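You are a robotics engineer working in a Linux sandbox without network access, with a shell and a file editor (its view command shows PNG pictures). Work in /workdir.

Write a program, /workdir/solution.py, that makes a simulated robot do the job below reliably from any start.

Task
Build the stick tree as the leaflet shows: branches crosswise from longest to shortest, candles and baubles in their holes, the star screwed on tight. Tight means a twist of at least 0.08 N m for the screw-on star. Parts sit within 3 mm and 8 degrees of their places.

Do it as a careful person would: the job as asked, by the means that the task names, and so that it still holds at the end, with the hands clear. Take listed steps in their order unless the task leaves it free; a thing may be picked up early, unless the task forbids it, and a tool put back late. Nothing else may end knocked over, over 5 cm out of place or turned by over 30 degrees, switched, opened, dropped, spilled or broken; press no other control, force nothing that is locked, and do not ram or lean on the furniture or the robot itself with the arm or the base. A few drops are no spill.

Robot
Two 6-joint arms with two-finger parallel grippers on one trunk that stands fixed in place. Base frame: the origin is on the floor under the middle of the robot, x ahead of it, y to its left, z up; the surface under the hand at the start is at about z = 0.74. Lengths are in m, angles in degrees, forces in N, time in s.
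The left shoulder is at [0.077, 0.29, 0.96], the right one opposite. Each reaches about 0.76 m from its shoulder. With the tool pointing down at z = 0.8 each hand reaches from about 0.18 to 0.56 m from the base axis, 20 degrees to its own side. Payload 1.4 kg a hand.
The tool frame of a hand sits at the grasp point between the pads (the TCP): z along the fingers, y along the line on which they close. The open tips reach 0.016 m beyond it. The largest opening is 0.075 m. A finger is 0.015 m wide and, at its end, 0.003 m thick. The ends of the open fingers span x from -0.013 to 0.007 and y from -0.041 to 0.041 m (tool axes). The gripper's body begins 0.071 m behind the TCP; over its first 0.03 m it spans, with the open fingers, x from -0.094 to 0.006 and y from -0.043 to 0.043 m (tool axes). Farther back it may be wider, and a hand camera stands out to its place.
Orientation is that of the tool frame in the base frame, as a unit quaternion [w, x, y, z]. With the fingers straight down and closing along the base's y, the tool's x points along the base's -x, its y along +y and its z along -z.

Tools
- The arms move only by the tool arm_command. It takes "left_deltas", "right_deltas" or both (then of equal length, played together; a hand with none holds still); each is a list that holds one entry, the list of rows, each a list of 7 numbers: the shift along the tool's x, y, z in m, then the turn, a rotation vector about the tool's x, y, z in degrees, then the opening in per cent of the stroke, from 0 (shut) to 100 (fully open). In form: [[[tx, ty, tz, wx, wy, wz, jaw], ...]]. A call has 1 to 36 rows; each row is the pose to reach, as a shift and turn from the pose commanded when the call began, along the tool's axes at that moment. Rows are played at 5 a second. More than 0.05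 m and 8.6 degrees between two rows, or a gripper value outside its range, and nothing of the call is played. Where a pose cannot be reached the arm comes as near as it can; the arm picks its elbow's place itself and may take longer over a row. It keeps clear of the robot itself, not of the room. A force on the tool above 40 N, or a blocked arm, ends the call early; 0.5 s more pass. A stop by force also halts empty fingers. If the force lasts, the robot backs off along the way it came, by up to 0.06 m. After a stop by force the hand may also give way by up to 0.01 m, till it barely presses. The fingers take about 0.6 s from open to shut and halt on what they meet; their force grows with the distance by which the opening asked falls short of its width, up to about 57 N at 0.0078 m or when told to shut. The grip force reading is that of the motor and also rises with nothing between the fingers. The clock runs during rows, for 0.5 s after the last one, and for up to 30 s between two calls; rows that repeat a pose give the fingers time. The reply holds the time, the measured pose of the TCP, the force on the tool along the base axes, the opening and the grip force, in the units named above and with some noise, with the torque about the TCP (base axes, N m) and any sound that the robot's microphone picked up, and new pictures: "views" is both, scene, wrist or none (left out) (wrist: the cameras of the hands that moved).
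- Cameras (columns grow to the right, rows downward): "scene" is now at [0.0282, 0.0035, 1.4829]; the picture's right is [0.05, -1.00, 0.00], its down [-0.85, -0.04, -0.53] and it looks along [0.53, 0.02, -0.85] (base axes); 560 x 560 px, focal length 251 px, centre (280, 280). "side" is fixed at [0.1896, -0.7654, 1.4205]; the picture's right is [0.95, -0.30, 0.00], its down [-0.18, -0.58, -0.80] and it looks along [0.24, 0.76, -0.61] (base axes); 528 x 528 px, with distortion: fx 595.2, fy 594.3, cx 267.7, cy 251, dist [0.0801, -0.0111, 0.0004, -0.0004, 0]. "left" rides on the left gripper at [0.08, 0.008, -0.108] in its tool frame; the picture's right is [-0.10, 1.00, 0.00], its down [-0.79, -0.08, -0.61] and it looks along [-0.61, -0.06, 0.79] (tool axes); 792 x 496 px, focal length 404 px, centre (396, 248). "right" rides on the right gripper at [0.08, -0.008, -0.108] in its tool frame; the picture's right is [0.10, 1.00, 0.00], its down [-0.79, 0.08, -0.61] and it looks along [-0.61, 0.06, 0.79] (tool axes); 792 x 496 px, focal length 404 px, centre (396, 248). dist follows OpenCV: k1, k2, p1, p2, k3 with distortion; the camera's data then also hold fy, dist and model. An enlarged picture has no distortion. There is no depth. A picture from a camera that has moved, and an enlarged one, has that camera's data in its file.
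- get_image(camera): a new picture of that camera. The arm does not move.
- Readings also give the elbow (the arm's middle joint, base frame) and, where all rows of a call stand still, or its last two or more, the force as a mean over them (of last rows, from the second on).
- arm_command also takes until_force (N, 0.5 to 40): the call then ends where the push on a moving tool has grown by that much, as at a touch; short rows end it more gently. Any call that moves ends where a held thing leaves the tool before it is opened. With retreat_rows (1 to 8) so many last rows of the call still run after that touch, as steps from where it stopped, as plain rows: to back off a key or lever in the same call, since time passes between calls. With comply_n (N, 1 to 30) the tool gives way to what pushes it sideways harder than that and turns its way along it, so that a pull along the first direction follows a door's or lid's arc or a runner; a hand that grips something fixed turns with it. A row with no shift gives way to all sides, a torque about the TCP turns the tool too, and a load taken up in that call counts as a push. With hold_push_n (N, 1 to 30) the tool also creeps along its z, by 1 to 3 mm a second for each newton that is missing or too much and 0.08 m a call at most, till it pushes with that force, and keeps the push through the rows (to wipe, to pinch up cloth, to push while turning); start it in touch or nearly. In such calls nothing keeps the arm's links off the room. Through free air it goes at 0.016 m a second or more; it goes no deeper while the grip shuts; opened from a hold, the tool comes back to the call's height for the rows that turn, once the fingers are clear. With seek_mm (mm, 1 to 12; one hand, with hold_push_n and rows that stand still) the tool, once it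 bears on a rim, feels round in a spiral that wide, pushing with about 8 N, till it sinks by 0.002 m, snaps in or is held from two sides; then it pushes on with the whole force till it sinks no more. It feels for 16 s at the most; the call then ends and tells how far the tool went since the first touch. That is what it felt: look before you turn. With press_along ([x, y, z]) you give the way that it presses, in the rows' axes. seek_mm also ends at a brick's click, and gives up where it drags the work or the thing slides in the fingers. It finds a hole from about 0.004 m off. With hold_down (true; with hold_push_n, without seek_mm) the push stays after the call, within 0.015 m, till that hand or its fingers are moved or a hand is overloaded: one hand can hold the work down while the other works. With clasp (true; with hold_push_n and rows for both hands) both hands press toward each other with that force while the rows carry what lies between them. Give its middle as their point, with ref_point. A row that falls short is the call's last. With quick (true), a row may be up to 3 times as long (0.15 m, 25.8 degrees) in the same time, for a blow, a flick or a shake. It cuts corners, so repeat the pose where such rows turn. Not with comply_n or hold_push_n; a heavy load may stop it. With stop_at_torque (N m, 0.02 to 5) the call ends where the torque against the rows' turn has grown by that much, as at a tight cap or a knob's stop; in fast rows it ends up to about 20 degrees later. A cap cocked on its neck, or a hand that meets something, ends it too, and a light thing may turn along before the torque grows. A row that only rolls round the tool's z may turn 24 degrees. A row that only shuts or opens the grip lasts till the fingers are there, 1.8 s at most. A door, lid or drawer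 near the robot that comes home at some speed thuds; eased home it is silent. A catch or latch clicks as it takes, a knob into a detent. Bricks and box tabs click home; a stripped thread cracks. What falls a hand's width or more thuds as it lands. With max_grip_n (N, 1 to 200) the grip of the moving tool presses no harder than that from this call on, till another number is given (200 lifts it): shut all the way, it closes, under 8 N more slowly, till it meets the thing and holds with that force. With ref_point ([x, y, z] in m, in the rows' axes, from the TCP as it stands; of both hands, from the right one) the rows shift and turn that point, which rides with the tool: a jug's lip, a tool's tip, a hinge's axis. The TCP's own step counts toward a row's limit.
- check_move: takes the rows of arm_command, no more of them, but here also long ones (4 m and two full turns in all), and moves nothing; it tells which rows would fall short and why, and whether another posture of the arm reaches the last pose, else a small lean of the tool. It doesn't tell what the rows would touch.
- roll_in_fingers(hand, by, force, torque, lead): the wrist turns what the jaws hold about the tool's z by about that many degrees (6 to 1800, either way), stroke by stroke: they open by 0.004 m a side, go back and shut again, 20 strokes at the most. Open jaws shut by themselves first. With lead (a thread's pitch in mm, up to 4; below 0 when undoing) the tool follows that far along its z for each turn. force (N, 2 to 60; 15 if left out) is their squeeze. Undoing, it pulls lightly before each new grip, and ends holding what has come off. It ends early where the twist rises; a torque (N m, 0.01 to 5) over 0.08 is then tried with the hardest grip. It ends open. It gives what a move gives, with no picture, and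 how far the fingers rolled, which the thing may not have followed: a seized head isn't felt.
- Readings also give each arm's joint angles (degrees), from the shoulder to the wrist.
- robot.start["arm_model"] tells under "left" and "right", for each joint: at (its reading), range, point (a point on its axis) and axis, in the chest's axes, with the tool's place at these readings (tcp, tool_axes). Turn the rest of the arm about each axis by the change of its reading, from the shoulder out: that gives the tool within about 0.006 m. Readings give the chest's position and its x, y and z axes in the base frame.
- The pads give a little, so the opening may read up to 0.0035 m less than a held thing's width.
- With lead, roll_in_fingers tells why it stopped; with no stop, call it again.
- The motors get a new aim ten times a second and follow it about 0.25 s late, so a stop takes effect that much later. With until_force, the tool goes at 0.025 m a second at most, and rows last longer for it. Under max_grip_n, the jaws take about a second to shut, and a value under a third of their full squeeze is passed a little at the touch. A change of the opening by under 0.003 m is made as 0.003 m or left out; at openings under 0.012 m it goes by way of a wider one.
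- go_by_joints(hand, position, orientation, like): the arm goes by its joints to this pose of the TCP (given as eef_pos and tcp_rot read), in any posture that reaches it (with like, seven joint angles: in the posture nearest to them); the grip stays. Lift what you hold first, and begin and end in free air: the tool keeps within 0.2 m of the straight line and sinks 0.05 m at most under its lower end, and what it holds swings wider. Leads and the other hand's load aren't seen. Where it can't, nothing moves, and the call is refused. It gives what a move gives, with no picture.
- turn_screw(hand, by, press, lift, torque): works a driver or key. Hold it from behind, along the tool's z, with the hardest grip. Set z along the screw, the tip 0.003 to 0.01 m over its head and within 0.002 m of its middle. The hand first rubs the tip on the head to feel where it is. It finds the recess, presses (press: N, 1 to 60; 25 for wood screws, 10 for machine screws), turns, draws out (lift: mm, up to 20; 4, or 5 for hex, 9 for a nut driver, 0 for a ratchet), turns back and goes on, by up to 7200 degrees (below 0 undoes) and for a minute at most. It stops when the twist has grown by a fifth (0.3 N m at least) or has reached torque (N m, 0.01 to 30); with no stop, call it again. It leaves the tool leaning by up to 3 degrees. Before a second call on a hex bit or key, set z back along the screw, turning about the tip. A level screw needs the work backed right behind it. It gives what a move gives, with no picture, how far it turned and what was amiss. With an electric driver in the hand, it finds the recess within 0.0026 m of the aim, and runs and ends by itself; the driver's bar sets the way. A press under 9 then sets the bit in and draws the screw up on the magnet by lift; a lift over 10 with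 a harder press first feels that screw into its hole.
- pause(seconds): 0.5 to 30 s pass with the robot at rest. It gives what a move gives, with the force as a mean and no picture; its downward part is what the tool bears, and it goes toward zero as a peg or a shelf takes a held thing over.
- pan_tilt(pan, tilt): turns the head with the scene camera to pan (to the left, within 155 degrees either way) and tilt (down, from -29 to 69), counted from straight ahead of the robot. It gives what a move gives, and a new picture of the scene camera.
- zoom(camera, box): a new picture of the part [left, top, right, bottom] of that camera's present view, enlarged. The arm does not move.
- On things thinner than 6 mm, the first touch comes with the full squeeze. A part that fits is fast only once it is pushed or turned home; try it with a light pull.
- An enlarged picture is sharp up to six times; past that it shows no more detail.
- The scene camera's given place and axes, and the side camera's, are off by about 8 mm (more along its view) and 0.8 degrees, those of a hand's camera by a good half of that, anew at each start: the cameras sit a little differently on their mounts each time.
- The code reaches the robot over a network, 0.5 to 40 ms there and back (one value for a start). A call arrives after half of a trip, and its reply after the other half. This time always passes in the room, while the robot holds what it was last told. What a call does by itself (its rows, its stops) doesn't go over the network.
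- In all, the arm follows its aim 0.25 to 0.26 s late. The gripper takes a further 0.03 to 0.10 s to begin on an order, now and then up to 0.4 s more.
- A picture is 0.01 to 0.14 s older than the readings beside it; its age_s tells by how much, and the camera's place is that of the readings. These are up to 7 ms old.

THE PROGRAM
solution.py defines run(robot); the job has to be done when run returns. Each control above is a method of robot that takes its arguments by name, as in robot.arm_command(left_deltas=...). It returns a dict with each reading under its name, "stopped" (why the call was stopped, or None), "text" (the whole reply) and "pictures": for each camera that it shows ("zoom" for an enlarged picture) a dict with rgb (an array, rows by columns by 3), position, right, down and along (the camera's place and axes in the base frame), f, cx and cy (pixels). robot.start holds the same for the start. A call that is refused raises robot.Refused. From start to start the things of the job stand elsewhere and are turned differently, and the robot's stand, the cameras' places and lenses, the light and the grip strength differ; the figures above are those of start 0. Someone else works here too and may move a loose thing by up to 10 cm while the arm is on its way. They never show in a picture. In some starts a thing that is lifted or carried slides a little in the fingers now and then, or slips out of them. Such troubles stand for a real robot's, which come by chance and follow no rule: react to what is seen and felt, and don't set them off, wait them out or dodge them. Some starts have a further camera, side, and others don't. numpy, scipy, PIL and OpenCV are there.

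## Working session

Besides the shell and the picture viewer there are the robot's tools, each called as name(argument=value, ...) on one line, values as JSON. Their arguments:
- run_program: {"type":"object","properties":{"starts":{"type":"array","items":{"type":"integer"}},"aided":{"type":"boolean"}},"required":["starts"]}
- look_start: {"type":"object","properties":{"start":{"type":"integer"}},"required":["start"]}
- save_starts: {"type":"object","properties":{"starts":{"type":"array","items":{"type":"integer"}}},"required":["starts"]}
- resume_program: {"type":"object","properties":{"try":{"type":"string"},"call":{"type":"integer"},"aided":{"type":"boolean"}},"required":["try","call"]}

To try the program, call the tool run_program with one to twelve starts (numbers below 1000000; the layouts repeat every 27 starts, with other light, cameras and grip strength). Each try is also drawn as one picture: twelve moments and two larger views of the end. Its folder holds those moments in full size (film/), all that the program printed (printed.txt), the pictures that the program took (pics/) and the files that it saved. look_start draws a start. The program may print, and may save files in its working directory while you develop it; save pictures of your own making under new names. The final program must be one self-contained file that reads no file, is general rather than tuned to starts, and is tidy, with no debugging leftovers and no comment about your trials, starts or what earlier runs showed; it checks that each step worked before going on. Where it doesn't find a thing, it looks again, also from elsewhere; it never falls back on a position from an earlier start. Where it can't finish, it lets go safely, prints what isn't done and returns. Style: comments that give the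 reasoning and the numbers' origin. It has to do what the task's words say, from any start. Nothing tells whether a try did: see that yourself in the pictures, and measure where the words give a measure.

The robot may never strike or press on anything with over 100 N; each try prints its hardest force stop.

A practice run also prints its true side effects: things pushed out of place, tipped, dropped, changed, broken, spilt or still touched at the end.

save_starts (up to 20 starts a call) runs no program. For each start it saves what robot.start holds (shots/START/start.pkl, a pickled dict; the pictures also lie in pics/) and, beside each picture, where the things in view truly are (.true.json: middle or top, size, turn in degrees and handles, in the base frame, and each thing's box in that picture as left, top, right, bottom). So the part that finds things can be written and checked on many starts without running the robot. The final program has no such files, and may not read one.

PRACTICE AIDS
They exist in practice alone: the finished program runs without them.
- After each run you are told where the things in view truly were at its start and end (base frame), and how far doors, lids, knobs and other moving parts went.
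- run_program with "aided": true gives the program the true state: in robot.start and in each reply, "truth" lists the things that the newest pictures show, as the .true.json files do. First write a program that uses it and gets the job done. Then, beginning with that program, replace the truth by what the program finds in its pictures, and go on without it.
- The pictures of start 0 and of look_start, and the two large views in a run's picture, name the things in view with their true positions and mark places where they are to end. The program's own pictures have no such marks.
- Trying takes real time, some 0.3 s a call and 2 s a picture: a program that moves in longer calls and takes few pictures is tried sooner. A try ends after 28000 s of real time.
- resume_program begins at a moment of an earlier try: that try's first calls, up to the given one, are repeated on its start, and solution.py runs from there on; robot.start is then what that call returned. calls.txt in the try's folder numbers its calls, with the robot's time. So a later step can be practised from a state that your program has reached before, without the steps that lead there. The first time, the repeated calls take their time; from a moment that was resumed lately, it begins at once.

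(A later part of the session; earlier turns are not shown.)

```bash
cd /workdir && cat src/fit.py src/parts.py
```

```text
# ---------------------------------------------------------------- fitting shapes to pictures


def paint_match(rgb, paint):
    """How well colours (0-255) suit a paint, from 0 to 1. The limits are wide, as the colour cast differs."""
    r, g, b = (rgb[..., i].astype(np.float32) + 4 for i in range(3))

    def above(x, low, high):
        return np.clip((x - low) / (high - low), 0, 1)

    if paint == "green":
        return above(g / np.maximum(r, b), 1.15, 1.35)
    if paint == "red":
        return above(r / g, 1.5, 1.9) * above(b / g, 0.6, 0.8)
    if paint == "brown":
        return above(r / g, 1.02, 1.15) * above(-r / g, -4.0, -3.0)
    if paint == "wood":
        return above(r / b, 1.15, 1.4) * above(r / g, 0.9, 1.0) * above(-r / g, -2.2, -1.8)
    if paint == "white":
        return above(np.minimum(np.minimum(r, g), b) / np.maximum(r, g), 0.4, 0.6) * above(g, 25, 50)
    if paint in ("yellow", "brass"):
        return np.maximum(above(g / b, 1.3, 1.7), above(g, 200, 240)) * above(r / g, 0.8, 0.9) * above(-r / g, -2.2, -1.8)
    if paint == "flame":
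        return above(r / g, 1.2, 1.5) * above(g / b, 1.1, 1.5)
    if paint == "black":
        return above(-np.maximum(r, g), -170, -110)
    return np.ones_like(r)


class View:
    """A picture with its lens, taken by `camera` (a Thing whose axes are right, down, along)."""

    def __init__(self, picture, camera):
        self.rgb, self.camera = picture["rgb"], camera
        self.f, self.centre = picture["f"], np.array([picture["cx"], picture["cy"]]) - 0.5
        self.size = np.array(self.rgb.shape[1::-1])
        self.soft = cv2.GaussianBlur(self.rgb.astype(np.float32), (0, 0), 0.7)

    def project(self, points):
        c = apply(inv(self.camera.T), points)
        depth = np.maximum(c[..., 2], 1e-4)
        return self.centre + self.f * c[..., :2] / depth[..., None], depth

    def ray(self, uv):
        xy = (np.asarray(uv, float) - self.centre) / self.f
        return np.concatenate([xy, np.ones_like(xy[..., :1])], -1) @ self.camera.T[:3, :3].T

    def on_level(self, uv, z):
        ray = self.ray(uv)
        return self.camera.p + ray * ((z - self.camera.p[2]) / ray[..., 2:])

    def inside(self, uv, margin=3):
        return ((uv >= margin) & (uv < self.size - 1 - margin)).all(-1)

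    def shows(self, thing):
        """Whether any of a thing may be in the picture."""
        centre, radius = thing.shape.bounds
        uv, depth = self.project(apply(thing.T, centre))
        margin = radius * self.f * 1.5 / depth
        return bool(((uv > -margin) & (uv < self.size + margin)).all())

    def colours(self, uv):
        flat = uv.reshape(len(uv), -1, 2).astype(np.float32)
        got = cv2.remap(self.soft, flat, None, cv2.INTER_LINEAR, borderMode=cv2.BORDER_REPLICATE)
        return got.reshape(*uv.shape[:-1], 3)


def told_pose(picture):
    R = np.column_stack([picture["right"], picture["down"], picture["along"]])
    return pose(Rotation.from_matrix(R).as_matrix(), picture["position"])


def hidden(eye, points, things, margin):
    """Which points lie behind one of the things. The last millimetre of each sight line is let off."""
    sight = eye - points
    points = points + 0.001 * sight / np.linalg.norm(sight, axis=1, keepdims=True)
    mask = np.zeros(len(points), bool)
    if not len(points):
        return mask
    # Only a thing whose bounding ball meets the cone round the sight lines needs the full test.
    far = np.linalg.norm(sight, axis=1)
    axis = unit(-sight.mean(0))
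    cone = math.acos(min(1.0, (-sight @ axis / far).min()))
    for thing in things:
        centre, radius = thing.shape.bounds
        to = thing.T[:3, :3] @ centre + thing.T[:3, 3] - eye
        apart = math.sqrt(to @ to)
        if apart > radius and (apart - radius > far.max() or
                               math.acos(max(-1.0, min(1.0, to @ axis / apart))) > cone + math.asin(radius / apart)):
            continue
        back = inv(thing.T)
        mask |= thing.shape.hides(apply(back, eye), apply(back, points), getattr(thing, "margin", margin))
    return mask


class Trace:
    """The edge points of one thing in one view, with the colour steps found across them."""

    def __init__(self, view, thing, others, reach, spacing):
        self.view, self.thing = view, thing
        eye = view.camera.p
        t = thing.shape.outline_points(apply(inv(thing.T), eye), spacing / view.f)
        points = apply(thing.T, t[:, :3])
        uv, depth = view.project(points)
        keep = view.inside(uv) & (depth > 0.03)
        self.expected = int(keep.sum())
        keep[keep] = ~hidden(eye, points[keep], [thing], -0.0003)
        keep[keep] = ~hidden(eye, points[keep], [o for o in others if o is not thing], -0.0002)
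        t, points, uv = t[keep], points[keep], uv[keep]
        self.local, self.weight, self.uv, self.n = t[:, :3], t[:, 11], uv, len(t)
        self.steps = np.arange(-reach, reach + 1)
        if not self.n:
            return
        R = thing.T[:3, :3]
        tangent = view.project(points + 1e-4 * t[:, 3:6] @ R.T)[0] - uv
        tangent /= np.linalg.norm(tangent, axis=1, keepdims=True) + 1e-12
        normal = tangent[:, ::-1] * (1, -1)
        inward = view.project(points + 1e-4 * t[:, 6:9] @ R.T)[0] - uv
        self.normal = normal * np.where((normal * inward).sum(1) < 0, -1, 1)[:, None]
        across = np.arange(-reach - 3, reach + 4)[None, :, None, None] * self.normal[:, None, None]
        along = np.array([-1.5, 0, 1.5])[None, None, :, None] * tangent[:, None, None]
        rgb = view.colours(uv[:, None, None] + across + along).mean(2)
        # The root evens out steps in bright and in dark places.
        tone = np.sqrt(rgb + 6)
        step = tone[:, 4:-2] - tone[:, 2:-4]
        self.slope = np.linalg.norm(rgb[:, 4:-2] - rgb[:, 2:-4], axis=2)
        strength = np.linalg.norm(step, axis=2) + np.linalg.norm(step - step.mean(2, keepdims=True), axis=2)
        match = np.ones_like(strength)
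        for paint in np.unique(t[:, 9]).astype(int):
            rows = t[:, 9] == paint
            match[rows] = paint_match(rgb[rows, 6:], PAINTS[paint])
        rim = t[:, 10] == RIM
        match[rim] *= step[rim].sum(2) > 0
        self.strength = np.clip(strength - 0.15, 0, None) * match
        self.score = self.strength / (self.strength + 1.0)

    def best_shift(self, spread):
        """The shift in the picture at which most points lie on a step, and their mean score there."""
        reach = self.steps[-1]
        stride = max(1, reach // 20)
        grid = np.arange(-(reach // stride), reach // stride + 1) * stride
        shifts = np.stack(np.meshgrid(grid, grid), -1).reshape(-1, 2)
        shifts = shifts[np.linalg.norm(shifts, axis=1) <= reach]
        score = ndimage.gaussian_filter1d(ndimage.maximum_filter1d(self.score, 2 * (spread // 2) + stride, axis=1),
                                          max(0.5, spread / 2), axis=1)
        index = np.rint(self.normal @ shifts.T).astype(int) + reach
        votes = self.weight @ np.take_along_axis(score, index, 1) / self.weight.sum()
        best = np.argmax(votes * (1 - 0.15 * (shifts ** 2).sum(1) / reach ** 2))
        return shifts[best], votes[best]

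    def pick(self, width, shift=(0, 0)):
        """Take for each point the best step near where it is expected, to a fraction of a pixel."""
        off = self.steps - (self.normal @ shift)[:, None]
        peak = np.zeros_like(self.score, bool)
        peak[:, 1:-1] = (self.slope[:, 1:-1] >= self.slope[:, :-2]) & (self.slope[:, 1:-1] > self.slope[:, 2:])
        merit = self.score * peak * np.exp(-0.5 * (off / width) ** 2) * (abs(off) < 2.5 * width)
        k = np.clip(merit.argmax(1), 1, len(self.steps) - 2)
        i = np.arange(self.n)
        a, b, c = self.slope[i, k - 1], self.slope[i, k], self.slope[i, k + 1]
        fraction = np.clip(0.5 * (c - a) / np.maximum(2 * b - a - c, 1e-6), -0.5, 0.5)
        self.found = (self.uv * self.normal).sum(1) + self.steps[k] + fraction
        self.trust = self.weight * np.clip(2 * self.score[i, k], 0, 1) * (merit[i, k] > 0.01)

    def misfit(self):
        """Pixels by which each point misses its step, and their change with a move of the point (base axes)."""
        view = self.view
        points = apply(self.thing.T, self.local)
        uv, depth = view.project(points)
        slant = ((uv - view.centre) * self.normal).sum(1)
        rate = np.column_stack([self.normal * view.f, -slant]) / depth[:, None] @ view.camera.T[:3, :3].T
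        return (uv * self.normal).sum(1) - self.found, rate, points

    def agreement(self, within=1.5):
        """The share of the points that lie on a clear step."""
        if not self.n:
            return 0.0
        return float((self.trust * (abs(self.misfit()[0]) < within)).sum() / self.weight.sum())


def doubt_matrix(doubt):
    if isinstance(doubt, np.ndarray):
        return doubt
    return np.diag(np.concatenate([np.broadcast_to(doubt[0], 3), np.radians(np.broadcast_to(doubt[1], 3))]) ** 2)


def leeway(view, thing):
    """How far (m) the doubts let a thing lie from its expected place in a view."""
    far = np.linalg.norm(thing.p - view.camera.p)
    movers = [(thing, 0.03)] + ([] if thing.carrier is view.camera else [(view.camera, far), (thing.carrier, 0.15)])
    spreads = [(np.diag(doubt_matrix(x.doubt)), lever) for x, lever in movers if x and x.doubt is not None]
    return min(0.03, 2.5 * math.sqrt(sum(v[:3].max() + v[3:].max() * lever ** 2 for v, lever in spreads)))


def fit(pairs, others=(), search=0.0, rounds=(4, 2, 1.2), spacing=7):
    """Move the things and cameras that have a doubt until the edges lie on the pictures' colour steps.

    `pairs` are (view, thing); `search` (m; None: as the doubts allow) is how far each may be off at first, and
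    `rounds` the pixels within which a step is sought after that. All that moved gets its remaining
    `covariance`. Returns the traces."""
    things = list({id(t): t for _, t in pairs}.values())
    blockers = things + [o for o in others if not any(o is t for t in things)]
    free = list({id(x): x for v, t in pairs for x in (v.camera, t, t.carrier) if x and x.doubt is not None}.values())
    slot = {id(x): slice(6 * i, 6 * i + 6) for i, x in enumerate(free)}
    prior = {id(x): x.T.copy() for x in free}
    stiffness = [np.linalg.inv(doubt_matrix(x.doubt)) for x in free]
    traces, H = [], np.eye(6 * len(free))
    for turn, width in enumerate(rounds):
        traces = []
        for view, thing in pairs:
            reach = int(2.5 * width) + 2
            wide = 0 if turn else leeway(view, thing) if search is None else search
            reach += int(min(150, wide * view.f / max(0.05, np.linalg.norm(thing.p - view.camera.p))))
            trace = Trace(view, thing, blockers, reach, spacing)
            if trace.n:
                trace.pick(width, trace.best_shift(int(width))[0] if wide else (0, 0))
            traces.append(trace)
        for inner in range(5 if free else 0):
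            H, g = np.zeros((6 * len(free),) * 2), np.zeros(6 * len(free))
            for x, K in zip(free, stiffness):
                s = slot[id(x)]
                H[s, s] += K
                g[s] += K @ difference(x.T, prior[id(x)])
            for trace in traces:
                camera, carrier = trace.view.camera, trace.thing.carrier
                movers = [(trace.thing, 1)] + ([] if carrier is camera else [(carrier, 1), (camera, -1)])
                movers = [(x, sign) for x, sign in movers if id(x) in slot]
                if not trace.n or not movers:
                    continue
                miss, rate, points = trace.misfit()
                scale = max(0.5 * width, 0.6) if inner > 1 else max(width, np.median(abs(miss)))
                # Neighbouring points share their errors, so each counts as good to 1 px only.
                w = trace.trust / (1 + (miss / scale) ** 2)
                J = np.hstack([sign * np.hstack([rate, cross(points - x.p, rate)]) for x, sign in movers])
                index = np.r_[tuple(slot[id(x)] for x, _ in movers)]
                H[np.ix_(index, index)] += J.T @ (J * w[:, None])
                g[index] += J.T @ (w * miss)
            move = -np.linalg.solve(H, g)
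            for x in free:
                d, old = move[slot[id(x)]], x.T
                x.T = pose(rot(d[3:]) @ old[:3, :3], old[:3, 3] + d[:3])
                for rider in (t for t in blockers if t.carrier is x):
                    rider.T = x.T @ inv(old) @ rider.T
                    if id(rider) in prior:
                        prior[id(rider)] = x.T @ inv(old) @ prior[id(rider)]
    covariance = np.linalg.inv(H)
    for x in free:
        x.covariance = covariance[slot[id(x)], slot[id(x)]]
    return traces
# ---------------------------------------------------------------- the kit
# Sizes are measured from enlarged pictures of the parts. Each part's z is its upright direction.

BRANCH_LENGTHS = (0.250, 0.225, 0.200, 0.175, 0.150, 0.125, 0.100, 0.075)
BRANCH_WIDTH, BRANCH_HEIGHT, SQUARE_HOLE = 0.028, 0.020, 0.013
ORNAMENT_ON = {0: "candle", 1: "candle", 4: "bauble", 5: "bauble"}  # by the branch's level, as on the leaflet
ROUND_HOLE, HOLE_FROM_END = 0.00655, 0.011
SOCKET_TOP, BOARD_HEIGHT = 0.060, 0.009
ROD_WIDTH, ROD_SHAFT, ROD_NECK, ROD_LENGTH = 0.012, 0.196, 0.200, 0.210
STEM_WIDTH, STEM_LENGTH = 0.006, 0.013
CANDLE_WIDTH, CANDLE_TOP, FLAME_TOP = 0.013, 0.0485, 0.064
BALL_RADIUS, BALL_CENTRE = 0.0095, 0.0217
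STAR_OUTER, STAR_INNER, STAR_THICKNESS, STAR_CENTRE, SLEEVE_WIDTH = 0.030, 0.0135, 0.012, 0.034, 0.015
RACK_HEIGHT, RACK_HOLES = 0.0147, (-0.0825, -0.0275, 0.0275, 0.0825)


def foot_shape():
    s = Shape().prism(oblong(0.114), 0, 0.020, "red", radius=0.003, low_weight=0.3)
    s.prism(oblong(0.0378), 0.020, SOCKET_TOP, "brown", low="seam", radius=0.0003)
    s.hole(oblong(0.0131), SOCKET_TOP, "brown")
    return s.box((0.114, 0.114), 0, 0.020).box((0.0378, 0.0378), 0.020, SOCKET_TOP)


def block_shape(x, y, height, holes=()):
    s = Shape().prism(oblong(x, y), 0, height, "brown", low_weight=0.3).box((x, y), 0, height)
    for at in holes:
        s.hole(circle(ROUND_HOLE, (0, at)), height, "brown")
    return s


def rod_shape():
    s = Shape().prism(oblong(ROD_WIDTH), 0, ROD_SHAFT, "wood")
    s.prism(oblong(ROD_WIDTH), ROD_SHAFT, ROD_NECK, "wood", taper=0.75, low=None)
    s.prism(circle(0.006), ROD_NECK, ROD_LENGTH, "brass", smooth=True, low=None)
    return s.box((ROD_WIDTH, ROD_WIDTH), 0, ROD_NECK).post(0.006, ROD_NECK, ROD_LENGTH)


def branch_shape(level):
    length = BRANCH_LENGTHS[level]
    s = Shape().prism(oblong(length, BRANCH_WIDTH), -BRANCH_HEIGHT / 2, BRANCH_HEIGHT / 2, "green", radius=0.0004,
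                      end_weight=3)  # only the ends tell the branches apart
    for up in (1, -1):
        s.hole(oblong(SQUARE_HOLE), up * BRANCH_HEIGHT / 2, "green", up)
    for end in (-1, 1) if level in ORNAMENT_ON else ():
        s.hole(circle(ROUND_HOLE, (end * (length / 2 - HOLE_FROM_END), 0)), BRANCH_HEIGHT / 2, "green")
    s.length = length
    return s.box((length, BRANCH_WIDTH), -BRANCH_HEIGHT / 2, BRANCH_HEIGHT / 2)


def stem_shape():
    return Shape().prism(circle(STEM_WIDTH), 0, STEM_LENGTH, "wood", smooth=True, high=None).post(STEM_WIDTH, 0, STEM_LENGTH)


def candle_shape():
    s = stem_shape().prism(circle(CANDLE_WIDTH), STEM_LENGTH, CANDLE_TOP, "white", smooth=True)
    s.prism(circle(0.0045), CANDLE_TOP, 0.054, "flame", taper=1.5, smooth=True, low=None, high=None)
    s.prism(circle(0.0068), 0.054, FLAME_TOP, "flame", taper=0.25, smooth=True, low=None, high=None)
    return s.post(CANDLE_WIDTH, STEM_LENGTH, CANDLE_TOP).post(0.007, CANDLE_TOP, FLAME_TOP)


def bauble_shape():
    s = stem_shape().ball((0, 0, BALL_CENTRE), BALL_RADIUS, "red")
    return s.post(2 * BALL_RADIUS, BALL_CENTRE - BALL_RADIUS, BALL_CENTRE + BALL_RADIUS)


def star_shape():
    """The star stands in its x-z plane, on the mouth of its sleeve."""
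    angle = np.radians(90 + 36 * np.arange(10))
    outline = np.column_stack([np.cos(angle), np.sin(angle)]) * np.tile([STAR_OUTER, STAR_INNER], 5)[:, None]
    frame, half = pose(rot([np.pi / 2, 0, 0]), (0, 0, STAR_CENTRE)), STAR_THICKNESS / 2
    s = Shape().prism(outline, -half, half, "yellow", convex=False, frame=frame)
    for i in range(0, 10, 2):
        s.lump(apply(frame, [(*outline[j % 10], z) for j in (i - 1, i, i + 1, i + 5) for z in (-half, half)]))
        arm = frame @ pose(rot_z(np.degrees(angle[i])))
        s.box((0.018, 0.014), -half, half, (0.009, 0), arm).box((0.011, 0.006), -half, half, (0.0235, 0), arm)
    s.prism(circle(SLEEVE_WIDTH), 0, 0.020, "brass", smooth=True, high=None)
    return s.post(SLEEVE_WIDTH, 0, 0.024)


SHAPES = {"rod": rod_shape(), "candle": candle_shape(), "bauble": bauble_shape(), "star": star_shape()}
SHAPES.update({f"branch {i + 1}": branch_shape(i) for i in range(len(BRANCH_LENGTHS))})

# How far a fit may move a part (m along, degrees about the base axes): one that was just found, one that
# stands in a hole, and one that was measured before.
FOUND = ((0.01, 0.01, 0.004), (6, 6, 10))
SEATED = ((0.001, 0.001, 0.0005), (1, 1, 2))
NUDGED = (0.001, 1)
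DRIFT = (0.0003, 0.3)  # added after each look, so that old pictures fade


def part(name, T, doubt=FOUND):
    return Thing(SHAPES[name], T, doubt, name)


def fixtures(foot):
    """The foot and what is built round it, from the foot's pose (its underside's middle, on the board)."""
    def at(x, y, z=0.0):
        return foot @ pose(None, (x, y, z))

    rack = block_shape(0.027, 0.205, RACK_HEIGHT, RACK_HOLES)
    board = Shape().prism(oblong(0.319, 0.800), -BOARD_HEIGHT, 0, "wood", low=None).box((0.319, 0.800), -0.03, 0)
    return [Thing(foot_shape(), at(0, 0), name="foot"),
            Thing(block_shape(0.032, 0.036, 0.0297), at(0.125, 0.075), name="holder"),
            Thing(rack, at(0.1233, 0.2477), name="rack"), Thing(rack, at(0.1233, -0.2477), name="rack"),
            Thing(board, at(-0.0105, 0), name="board")]


def surroundings(foot):
    """What the arms have to keep off besides the kit: the table, the peg, the leaflet, the tray and the walls."""
    s = Shape().box((1.2, 3.0), -0.3, -BOARD_HEIGHT, (0.385, 0)).post(0.006, -0.003, 0.009, (0.123, -0.075))
    s.box((0.25, 0.46), 0, 0.12, (0.39, 0.197)).box((0.2, 0.46), 0, 0.28, (0.43, 0.197))
    s.box((0.13, 0.11), -0.02, 0.02, (0.25, -0.185))
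    s.box((0.2, 3.0), 0, 1.0, (0.57, 0)).box((3.0, 0.2), -0.5, 1.0, (0, 0.75))
    return Thing(s, foot.copy(), name="room")


def robot_stand():
    """The plate that the arms stand on, and the post of the head."""
    s = Shape().box((0.26, 0.86), 0.82, 0.895, (0.035, 0)).post(0.09, 0.85, 1.6).post(0.2, 1.4, 1.62, (0.02, 0))
    s.lump(list(itertools.product((-0.095, 0.168), (-0.43, 0.43), (0.82, 0.895))))
    return Thing(s, np.eye(4), name="stand")
```

```bash
cd /workdir && cat src/body.py src/survey.py src/eye.py
```

```text
# ---------------------------------------------------------------- room for the arms
# An arm is a string of beads (x, y, z, radius), measured from pictures that one hand took of the other.

FULL_OPENING = 0.075


def finger_beads():
    """One finger with its pad at y = 0. Rows: tool z, least and most x, thickness."""
    rows = ((0.0142, -0.009, 0.005, 0.0036), (0.009, -0.014, 0.0055, 0.004), (0.003, -0.019, 0.006, 0.0046),
            (-0.003, -0.024, 0.006, 0.0056), (-0.010, -0.030, 0.0065, 0.0075), (-0.019, -0.037, 0.007, 0.011),
            (-0.030, -0.050, 0.008, 0.015), (-0.046, -0.096, 0.009, 0.021))
    return np.array([(x, t / 2, z, t / 2) for z, low, high, t in rows
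                     for x in np.linspace(low + t / 2, high - t / 2, int((high - low) / max(t, 0.0055)) + 1)])


def palm_beads(hand):
    beads = [(x, y, -0.070, 0.015) for x in np.linspace(-0.083, -0.011, 4) for y in np.linspace(-0.033, 0.033, 4)]
    beads += [(-0.044, 0, z, 0.033) for z in (-0.1, -0.125, -0.15, -0.175)] + [(-0.078, 0, -0.1, 0.02)]
    beads += [(x, 0.004 * SIDE[hand], -0.118, 0.013) for x in np.linspace(0, 0.06, 5)]
    return np.array(beads + [(0.083, 0.008 * SIDE[hand], -0.115, 0.019)])


FINGER = finger_beads()
PALM = {hand: palm_beads(hand) for hand in HANDS}


def moved_beads(T, beads):
    return np.column_stack([beads[:, :3] @ T[:3, :3].T + T[:3, 3], beads[:, 3]])


def hand_beads(hand, opening):
    """Both fingers and the gripper's body, in the tool's frame."""
    finger = FINGER + (0, opening / 2, 0, 0)
    return np.vstack([finger, finger * (1, -1, 1, 1), PALM[hand]])


def link_weights():
    """The links' beads as mixtures of shoulder, elbow, forearm's root, wrist, hand's root and the motor that
    stands out from there, with their radii."""
    spans = ((0, 1, 6, 0.042), (1, 2, 2, 0.05), (2, 3, 7, 0.04), (3, 4, 2, 0.045), (4, 5, 3, 0.036))
    rows = [(np.eye(6)[a] * (1 - s) + np.eye(6)[b] * s, r) for a, b, n, r in spans for s in np.linspace(0, 1, n)]
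    return np.array([w for w, _ in rows[1:]]), np.array([r for _, r in rows[1:]])


LINK_MIX, LINK_RADII = link_weights()


def arm_beads(hand, q, carried):
    """The whole arm at joint angles q; `carried` are the beads that ride in the tool's frame."""
    T, points, axes = chain(hand, q)
    root = points[2] + rot(axes[1] * (q[1] - q[2]))[:, 2] * FOREARM[1]
    knots = np.array([points[1], points[2], root, points[3], points[4], points[4] + 0.068 * axes[4]])
    return np.vstack([np.column_stack([LINK_MIX @ knots, LINK_RADII]), moved_beads(T, carried)])


class Solids:
    """Things to keep off, and the beads of another arm, for quick measures of the gap to them."""

    def __init__(self, things, beads=None):
        rows = [(inv(t.T @ T), half, radius) for t in things for T, half, radius in t.shape.solids]
        self.turn = np.hstack([T[:3, :3].T for T, _, _ in rows])
        self.shift = np.hstack([T[:3, 3] for T, _, _ in rows])
        self.half, self.radius = np.hstack([half for _, half, _ in rows]), np.array([r for _, _, r in rows])
        self.beads = beads

    def gaps(self, beads):
        """For each bead, the distance to the nearest solid; below 0 inside one."""
        out = abs(beads[:, :3] @ self.turn + self.shift) - self.half
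        x, y, z = out[:, 0::3], out[:, 1::3], out[:, 2::3]
        far = np.sqrt(np.maximum(x, 0) ** 2 + np.maximum(y, 0) ** 2 + np.maximum(z, 0) ** 2)
        far = (far + np.minimum(np.maximum(np.maximum(x, y), z), 0) - self.radius).min(1)
        if self.beads is not None:
            far = np.minimum(far, (cdist(beads[:, :3], self.beads[:, :3]) - self.beads[:, 3]).min(1))
        return far - beads[:, 3]

    def gap(self, beads):
        return float(self.gaps(beads).min())


class Cover:
    """Beads as something that hides what lies behind them from a camera."""

    def __init__(self, beads, margin=0.0015, carrier=None):
        self.beads, self.margin, self.carrier = beads, margin, carrier
        self.T, self.shape, self.bounds = np.eye(4), self, (np.zeros(3), np.inf)

    def hides(self, eye, points, margin):
        centres = self.beads[:, :3] - eye
        apart = np.linalg.norm(centres, axis=1)
        keep = apart > self.beads[:, 3] + 0.03  # a hand's camera is not hidden by its own mount
        sight = points - eye
        length = np.linalg.norm(sight, axis=1, keepdims=True)
        along = sight / length @ centres[keep].T
        reach = np.clip(along, 0, length)
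        return (apart[keep] ** 2 - 2 * along * reach + reach ** 2 < (self.beads[keep, 3] + margin) ** 2).any(1)


def find_way(start, goal, beads_at, joint_room, solids, margin, rng):
    """Joint angles from start to goal whose straight links keep `margin` from the solids, or None.
    Two trees grow toward each other, from near the direct line outward; then corners are cut."""
    ends = [(q, beads_at(q), solids.gap(beads_at(q))) for q in (start, goal)]
    least_room = min(2, joint_room(start) - 0.1, joint_room(goal) - 0.1)

    def room(q):
        """The gap beyond what is asked. An end that lies closer than the margin has to be left at a slope."""
        beads = beads_at(q)
        need = min([margin] + [g - 0.003 + 0.2 * abs(beads - b).max() for _, b, g in ends])
        if joint_room(q) < least_room:
            return -1.0
        return solids.gap(beads) - need

    def reach(a, b):
        """The share of the way from a to b that is free."""
        length, s = max(abs(b - a) @ (0.6, 0.6, 0.5, 0.3, 0.25, 0.15), 1e-6), 0.0
        step = 0.004
        while s < 1:
            ahead = min(1.0, s + step / length)
            spare = room(a + ahead * (b - a))
            if spare < 0:
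                return s
            s, step = ahead, max(0.006, spare)
        return 1.0

    if reach(start, goal) == 1:
        return [start, goal]
    trees = [[[start]], [[goal]]]
    for attempt in range(600):
        aim = start + rng.random() * (goal - start) + rng.normal(size=6) * min(0.15 + attempt / 150, 0.9)
        aim[1] -= 0.1
        ways = []
        for tree in trees if attempt % 2 else trees[::-1]:
            near = min(tree, key=lambda way: abs(way[-1] - aim).sum())
            share = reach(near[-1], aim)
            if share < 0.15:
                break
            aim = near[-1] + (share if share == 1 else 0.8 * share) * (aim - near[-1])
            tree.append(near + [aim])
            ways.append(tree[-1])
        if len(ways) == 2 and np.allclose(ways[0][-1], ways[1][-1]):
            first, second = ways if attempt % 2 else ways[::-1]
            way = first + second[-2::-1]
            for _ in range(25):
                i, j = np.sort(rng.integers(0, len(way) - 1, 2))
                a, b = (way[k] + rng.choice([0, rng.random(), 1]) * (way[k + 1] - way[k]) for k in (i, j))
                if i < j and reach(a, b) == 1:
                    way = way[:i + 1] + [a, b] + way[j + 1:]
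                    way = [q for k, q in enumerate(way) if k == 0 or abs(q - way[k - 1]).max() > 1e-9]
            return way
    return None
# ---------------------------------------------------------------- finding the parts

BOARD_TOP = 0.749  # the task gives the table at 0.74; the arms' calibration takes up any difference
LYING = rot([0, np.pi / 2, 0])  # lays a part's upright direction along x


def stitched(pictures):
    """Enlarged pictures from one camera as one picture, blended where they overlap."""
    f = pictures[0]["f"]
    spans = np.array([[-p["cx"], -p["cy"], p["rgb"].shape[1] - p["cx"], p["rgb"].shape[0] - p["cy"]]
                      for p in pictures]) * [[f / p["f"]] for p in pictures]
    corner = spans[:, :2].min(0)
    size = tuple(int(v) for v in spans[:, 2:].max(0) - corner)
    total = np.zeros((size[1], size[0], 4), np.float32)
    for picture, span in zip(pictures, spans):
        ramps = [np.minimum(np.arange(1, n + 1), np.arange(n, 0, -1)) for n in picture["rgb"].shape[:2]]
        weight = np.outer(*ramps).astype(np.float32)[..., None]
        k = f / picture["f"]
        move = np.column_stack([k * np.eye(2), span[:2] - corner + (k - 1) / 2])
        total += cv2.warpAffine(np.dstack([picture["rgb"] * weight, weight]), move, size)
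    rgb = np.rint(total[..., :3] / np.maximum(total[..., 3:], 1e-6)).astype(np.uint8)
    return dict(pictures[0], rgb=rgb, cx=-corner[0], cy=-corner[1])


def patches(mask, least):
    """The pixels (column, row) of each connected patch with at least so many, largest first."""
    count, labels, stats, _ = cv2.connectedComponentsWithStats(mask.astype(np.uint8))
    found = []
    for i in sorted(range(1, count), key=lambda i: -stats[i, 4]):
        x, y, w, h, area = stats[i]
        if area >= least:
            found.append(np.argwhere(labels[y:y + h, x:x + w] == i)[:, ::-1] + (x, y))
    return found


def silhouettes(view, things, grow=0):
    """The pixels that the things cover."""
    mask = np.zeros(view.rgb.shape[:2], np.uint8)
    for thing in things:
        for corners in thing.shape.corners:
            uv, depth = view.project(apply(thing.T, corners))
            if depth.min() > 0.02:
                cv2.fillConvexPoly(mask, cv2.convexHull(np.rint(uv).astype(np.int32)), 1)
    return cv2.dilate(mask, np.ones((2 * grow + 1,) * 2, np.uint8)) > 0


def agreement(traces):
    """The share of all the traces' points that lie on a clear colour step."""
    weights = [t.weight.sum() for t in traces]
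    return float(np.dot(weights, [t.agreement() for t in traces]) / max(sum(weights), 8))


def best_fit(views, guesses, others, search, keep=3):
    """The guess that suits the views best once it is fitted, with its agreement."""
    if len(guesses) > keep:
        def promise(guess):
            traces = [Trace(view, guess, others, 4, 5) for view in views]
            return sum(t.weight.sum() * t.best_shift(1)[1] for t in traces if t.n) / max(8, sum(t.weight.sum() for t in traces))
        guesses = sorted(guesses, key=promise, reverse=True)[:keep]
    scores = [agreement(fit([(view, guess) for view in views], others, search, (3, 2, 1.2), 5)) for guess in guesses]
    return guesses[int(np.argmax(scores))], max(scores)


def find_foot(view):
    """The foot's pose from the red patch that comes nearest to its plate's size, or None."""
    found = []
    for pixels in patches(paint_match(view.soft, "red") > 0.5, 100):
        (x, y), sides, angle = cv2.minAreaRect(view.on_level(pixels, BOARD_TOP + 0.018)[:, :2].astype(np.float32))
        found.append((abs(np.array(sides) - 0.118).max(), pose(rot_z(wrap(angle, 90)), (x, y, BOARD_TOP))))
    misfit, T = min(found, key=lambda f: f[0], default=(1, None))
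    return T if misfit < 0.025 else None


class Bench:
    """All that is known of the table: what is fixed, the loose parts and the parts that are built in."""

    def __init__(self, foot):
        self.foot = foot
        self.fixed = fixtures(foot)
        self.room = [surroundings(foot), robot_stand()]
        self.loose, self.built = [], []

    def things(self, but=()):
        return [t for t in self.fixed + self.built + self.loose if not any(t is b for b in but)]

    def floor(self, p):
        """The height of the board or table under a point."""
        x, y, _ = apply(inv(self.foot), p)
        return BOARD_TOP if -0.170 < x < 0.149 and abs(y) < 0.4 else BOARD_TOP - BOARD_HEIGHT

    def on_floor(self, view, uv, height):
        """Where a sight line is `height` above the board or table."""
        return view.on_level(uv, self.floor(view.on_level(uv, BOARD_TOP + height)) + height)

    def on_table(self, p):
        x, y, _ = apply(inv(self.foot), p)
        return -0.26 < x < 0.45 and abs(y) < 0.75 and not (x > 0.268 and -0.03 < y < 0.43)  # not on the leaflet

    def rack_holes(self):
        """Poses of an ornament in each hole of the racks."""
        return [rack.T @ pose(None, (0, y, RACK_HEIGHT - STEM_LENGTH))
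                for rack in self.fixed if rack.name == "rack" for y in RACK_HOLES]

    def unexplained(self, view, mask, least, covers):
        """Patches in a mask, of at least `least` square metres, that no known thing accounts for."""
        found = []
        for pixels in patches(mask & ~silhouettes(view, [t for t in self.things() if t.name != "board"], 2), 12):
            p = view.on_level(pixels.mean(0), BOARD_TOP + 0.01)
            area = len(pixels) * (np.linalg.norm(p - view.camera.p) / view.f) ** 2
            ahead = (p - view.camera.p) @ view.camera.T[:3, 2] > 0
            if ahead and area > least and self.on_table(p) and not hidden(view.camera.p, p[None], covers, 0)[0]:
                found.append((pixels, area))
        return found

    def branch_guesses(self, view, names, covers):
        """For each square hole in green, and each green patch, the branches that could lie there."""
        for pixels, _ in self.unexplained(view, paint_match(view.soft, "green") > 0.5, 4e-4, covers):
            mask = np.zeros(view.rgb.shape[:2], np.uint8)
            mask[pixels[:, 1], pixels[:, 0]] = 1
            filled = np.zeros_like(mask)
            cv2.drawContours(filled, cv2.findContours(mask, cv2.RETR_EXTERNAL, cv2.CHAIN_APPROX_SIMPLE)[0], -1, 1, -1)
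            scale = view.f / np.linalg.norm(view.on_level(pixels.mean(0), BOARD_TOP) - view.camera.p)
            dark = (filled > 0) & (view.soft[..., 1] < 0.5 * np.percentile(view.soft[mask > 0, 1], 70))
            holes = [h.mean(0) for h in patches(dark, 6e-5 * scale ** 2) if np.ptp(h, axis=0).max() < 0.024 * scale]
            for seed, height in [(h, BRANCH_HEIGHT) for h in holes] + [(pixels.mean(0), 0.013)]:
                # Its heading is the one along which a strip stays green farthest to both sides.
                p = view.on_level(seed, BOARD_TOP + height)
                yaws, steps = np.radians(np.arange(0, 180, 1.5)), np.arange(-0.14, 0.1401, 0.002)
                along = np.column_stack([np.cos(yaws), np.sin(yaws), 0 * yaws])[:, None, None]
                strip = p + along * steps[:, None, None] + np.cross(UP, along) * np.array([-0.009, 0.009])[:, None]
                uv = np.clip(np.rint(view.project(strip)[0]).astype(int), 0, view.size - 1)
                green = filled[uv[..., 1], uv[..., 0]].all(2)
                reach = np.array([side[:, len(steps) // 2:].cumprod(1).sum(1) for side in (green, green[:, ::-1])])
                best = np.flatnonzero(reach.sum(0) >= reach.sum(0).max() - 2)
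                yaw = np.degrees(np.angle(np.exp(2j * yaws[best]).sum()) / 2)
                lengths = 0.004 * reach[:, best].max(1) - 0.006
                rolls = (0,) if height == BRANCH_HEIGHT else (0, np.pi / 2)
                yield [part(name, pose(rot_z(yaw) @ rot([roll, 0, 0]), (*p[:2], BOARD_TOP + 0.009)))
                       for name in names for roll in rolls if abs(SHAPES[name].length - lengths).min() < 0.02]

    def guesses(self, view, kind, names, covers):
        """Groups of poses, each group for one place where a part of this kind may be."""
        if kind == "branch":
            yield from self.branch_guesses(view, names, covers)
        elif kind == "rod":
            yield [part(kind, self.fixed[1].T.copy(), SEATED)]
        elif kind == "candle":
            yield from ([part(kind, T, SEATED)] for T in self.rack_holes())
        elif kind == "bauble":
            for pixels, area in self.unexplained(view, paint_match(view.soft, "red") > 0.5, 0.8e-4, covers):
                if area < 6e-4:
                    p = self.on_floor(view, pixels.mean(0), BALL_CENTRE)
                    yield [part(kind, pose(None, p - BALL_CENTRE * UP))]
        elif kind == "star":
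            # In bright light the star is as pale as the wood, but always yellower than what is round it.
            yellow = np.clip(view.soft[..., :2].min(2) - view.soft[..., 2], 0, 255).astype(np.uint8)
            mask = yellow > cv2.medianBlur(yellow, 2 * int(0.08 * view.f) + 1) + 22.0
            for pixels, area in self.unexplained(view, mask, 4e-4, covers):
                p = self.on_floor(view, pixels.mean(0), 0.010) - 0.004 * UP
                turns = [rot_z(yaw) @ LYING @ rot_z(90) for yaw in range(0, 360, 12)]
                if area < 25e-4:
                    yield [part(kind, pose(R, p - 0.032 * R[:, 2])) for R in turns]

    def look_over(self, view, wanted, covers):
        """Bring the loose parts up to date from a view. `wanted` names all that should lie about."""
        covers = covers + self.room[1:]
        for thing in list(self.loose):
            trace, = fit([(view, thing.copy(NUDGED))], self.things([thing]) + covers, 0, (1.5,), 5)
            if trace.n > 0.4 * trace.expected > 0 and trace.agreement() < 0.35:
                self.loose.remove(thing)
        for kind in ("branch", "star", "bauble", "candle", "rod"):
            for _ in range(2):  # a part that lies against another shows better once that one is known
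                missing = [name for name in self.missing(wanted) if name.startswith(kind)]
                groups = self.guesses(view, kind, sorted(set(missing)), covers) if missing else ()
                found = [best_fit([view], group, self.things() + covers, 0.004, 4) for group in groups if group]
                for thing, score in sorted(found, key=lambda f: -f[1]):
                    if score > 0.45 and thing.name in missing and not self.taken(thing):
                        thing.score = score
                        self.loose.append(thing)
                        missing.remove(thing.name)

    def missing(self, wanted):
        return list((Counter(wanted) - Counter(t.name for t in self.loose)).elements())

    def taken(self, thing):
        """Whether another part already fills this one's middle."""
        middle = np.append(apply(thing.T, thing.shape.beads[:, :3].mean(0)), 0)[None]
        return bool(self.loose + self.built) and Solids(self.loose + self.built).gap(middle) < 0.001
def finger_outline(opening):
    """The edges of both fingers as the hand's own camera sees them (tool frame), fitted to many pictures."""
    outer = np.array([(2.1, 5.3, 15.9), (4.9, 7.8, -11.1), (4.6, 18.9, -37)]) / 1000 + (0, opening / 2, 0)
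    inner = np.array([(-6.5, 0.4, 16.1), (-20.3, 0.7, 2.3), (-47.9, 2.5, -29)]) / 1000 + (0, opening / 2, 0)
    s = Shape()
    for k in (-1, 1):
        A, B = outer * (1, k, 1), inner * (1, k, 1)
        for i in range(2):
            s.edge(A[i], A[i + 1], (1, 0, 0), unit((-1, k, 0)), "black")
            s.edge(B[i], B[i + 1], (0, -k, 0), unit((-1, 0, 1)), "black")
        tip = np.array([A[0, 0], k * (opening / 2 + 0.0003), A[0, 2]])
        s.edge(tip, B[0], (0, -k, 0), (0, 0, 1), "black", weight=0.5)
        s.edge(tip, A[0], (1, 0, 0), (0, 0, 1), "black")
    return s
```

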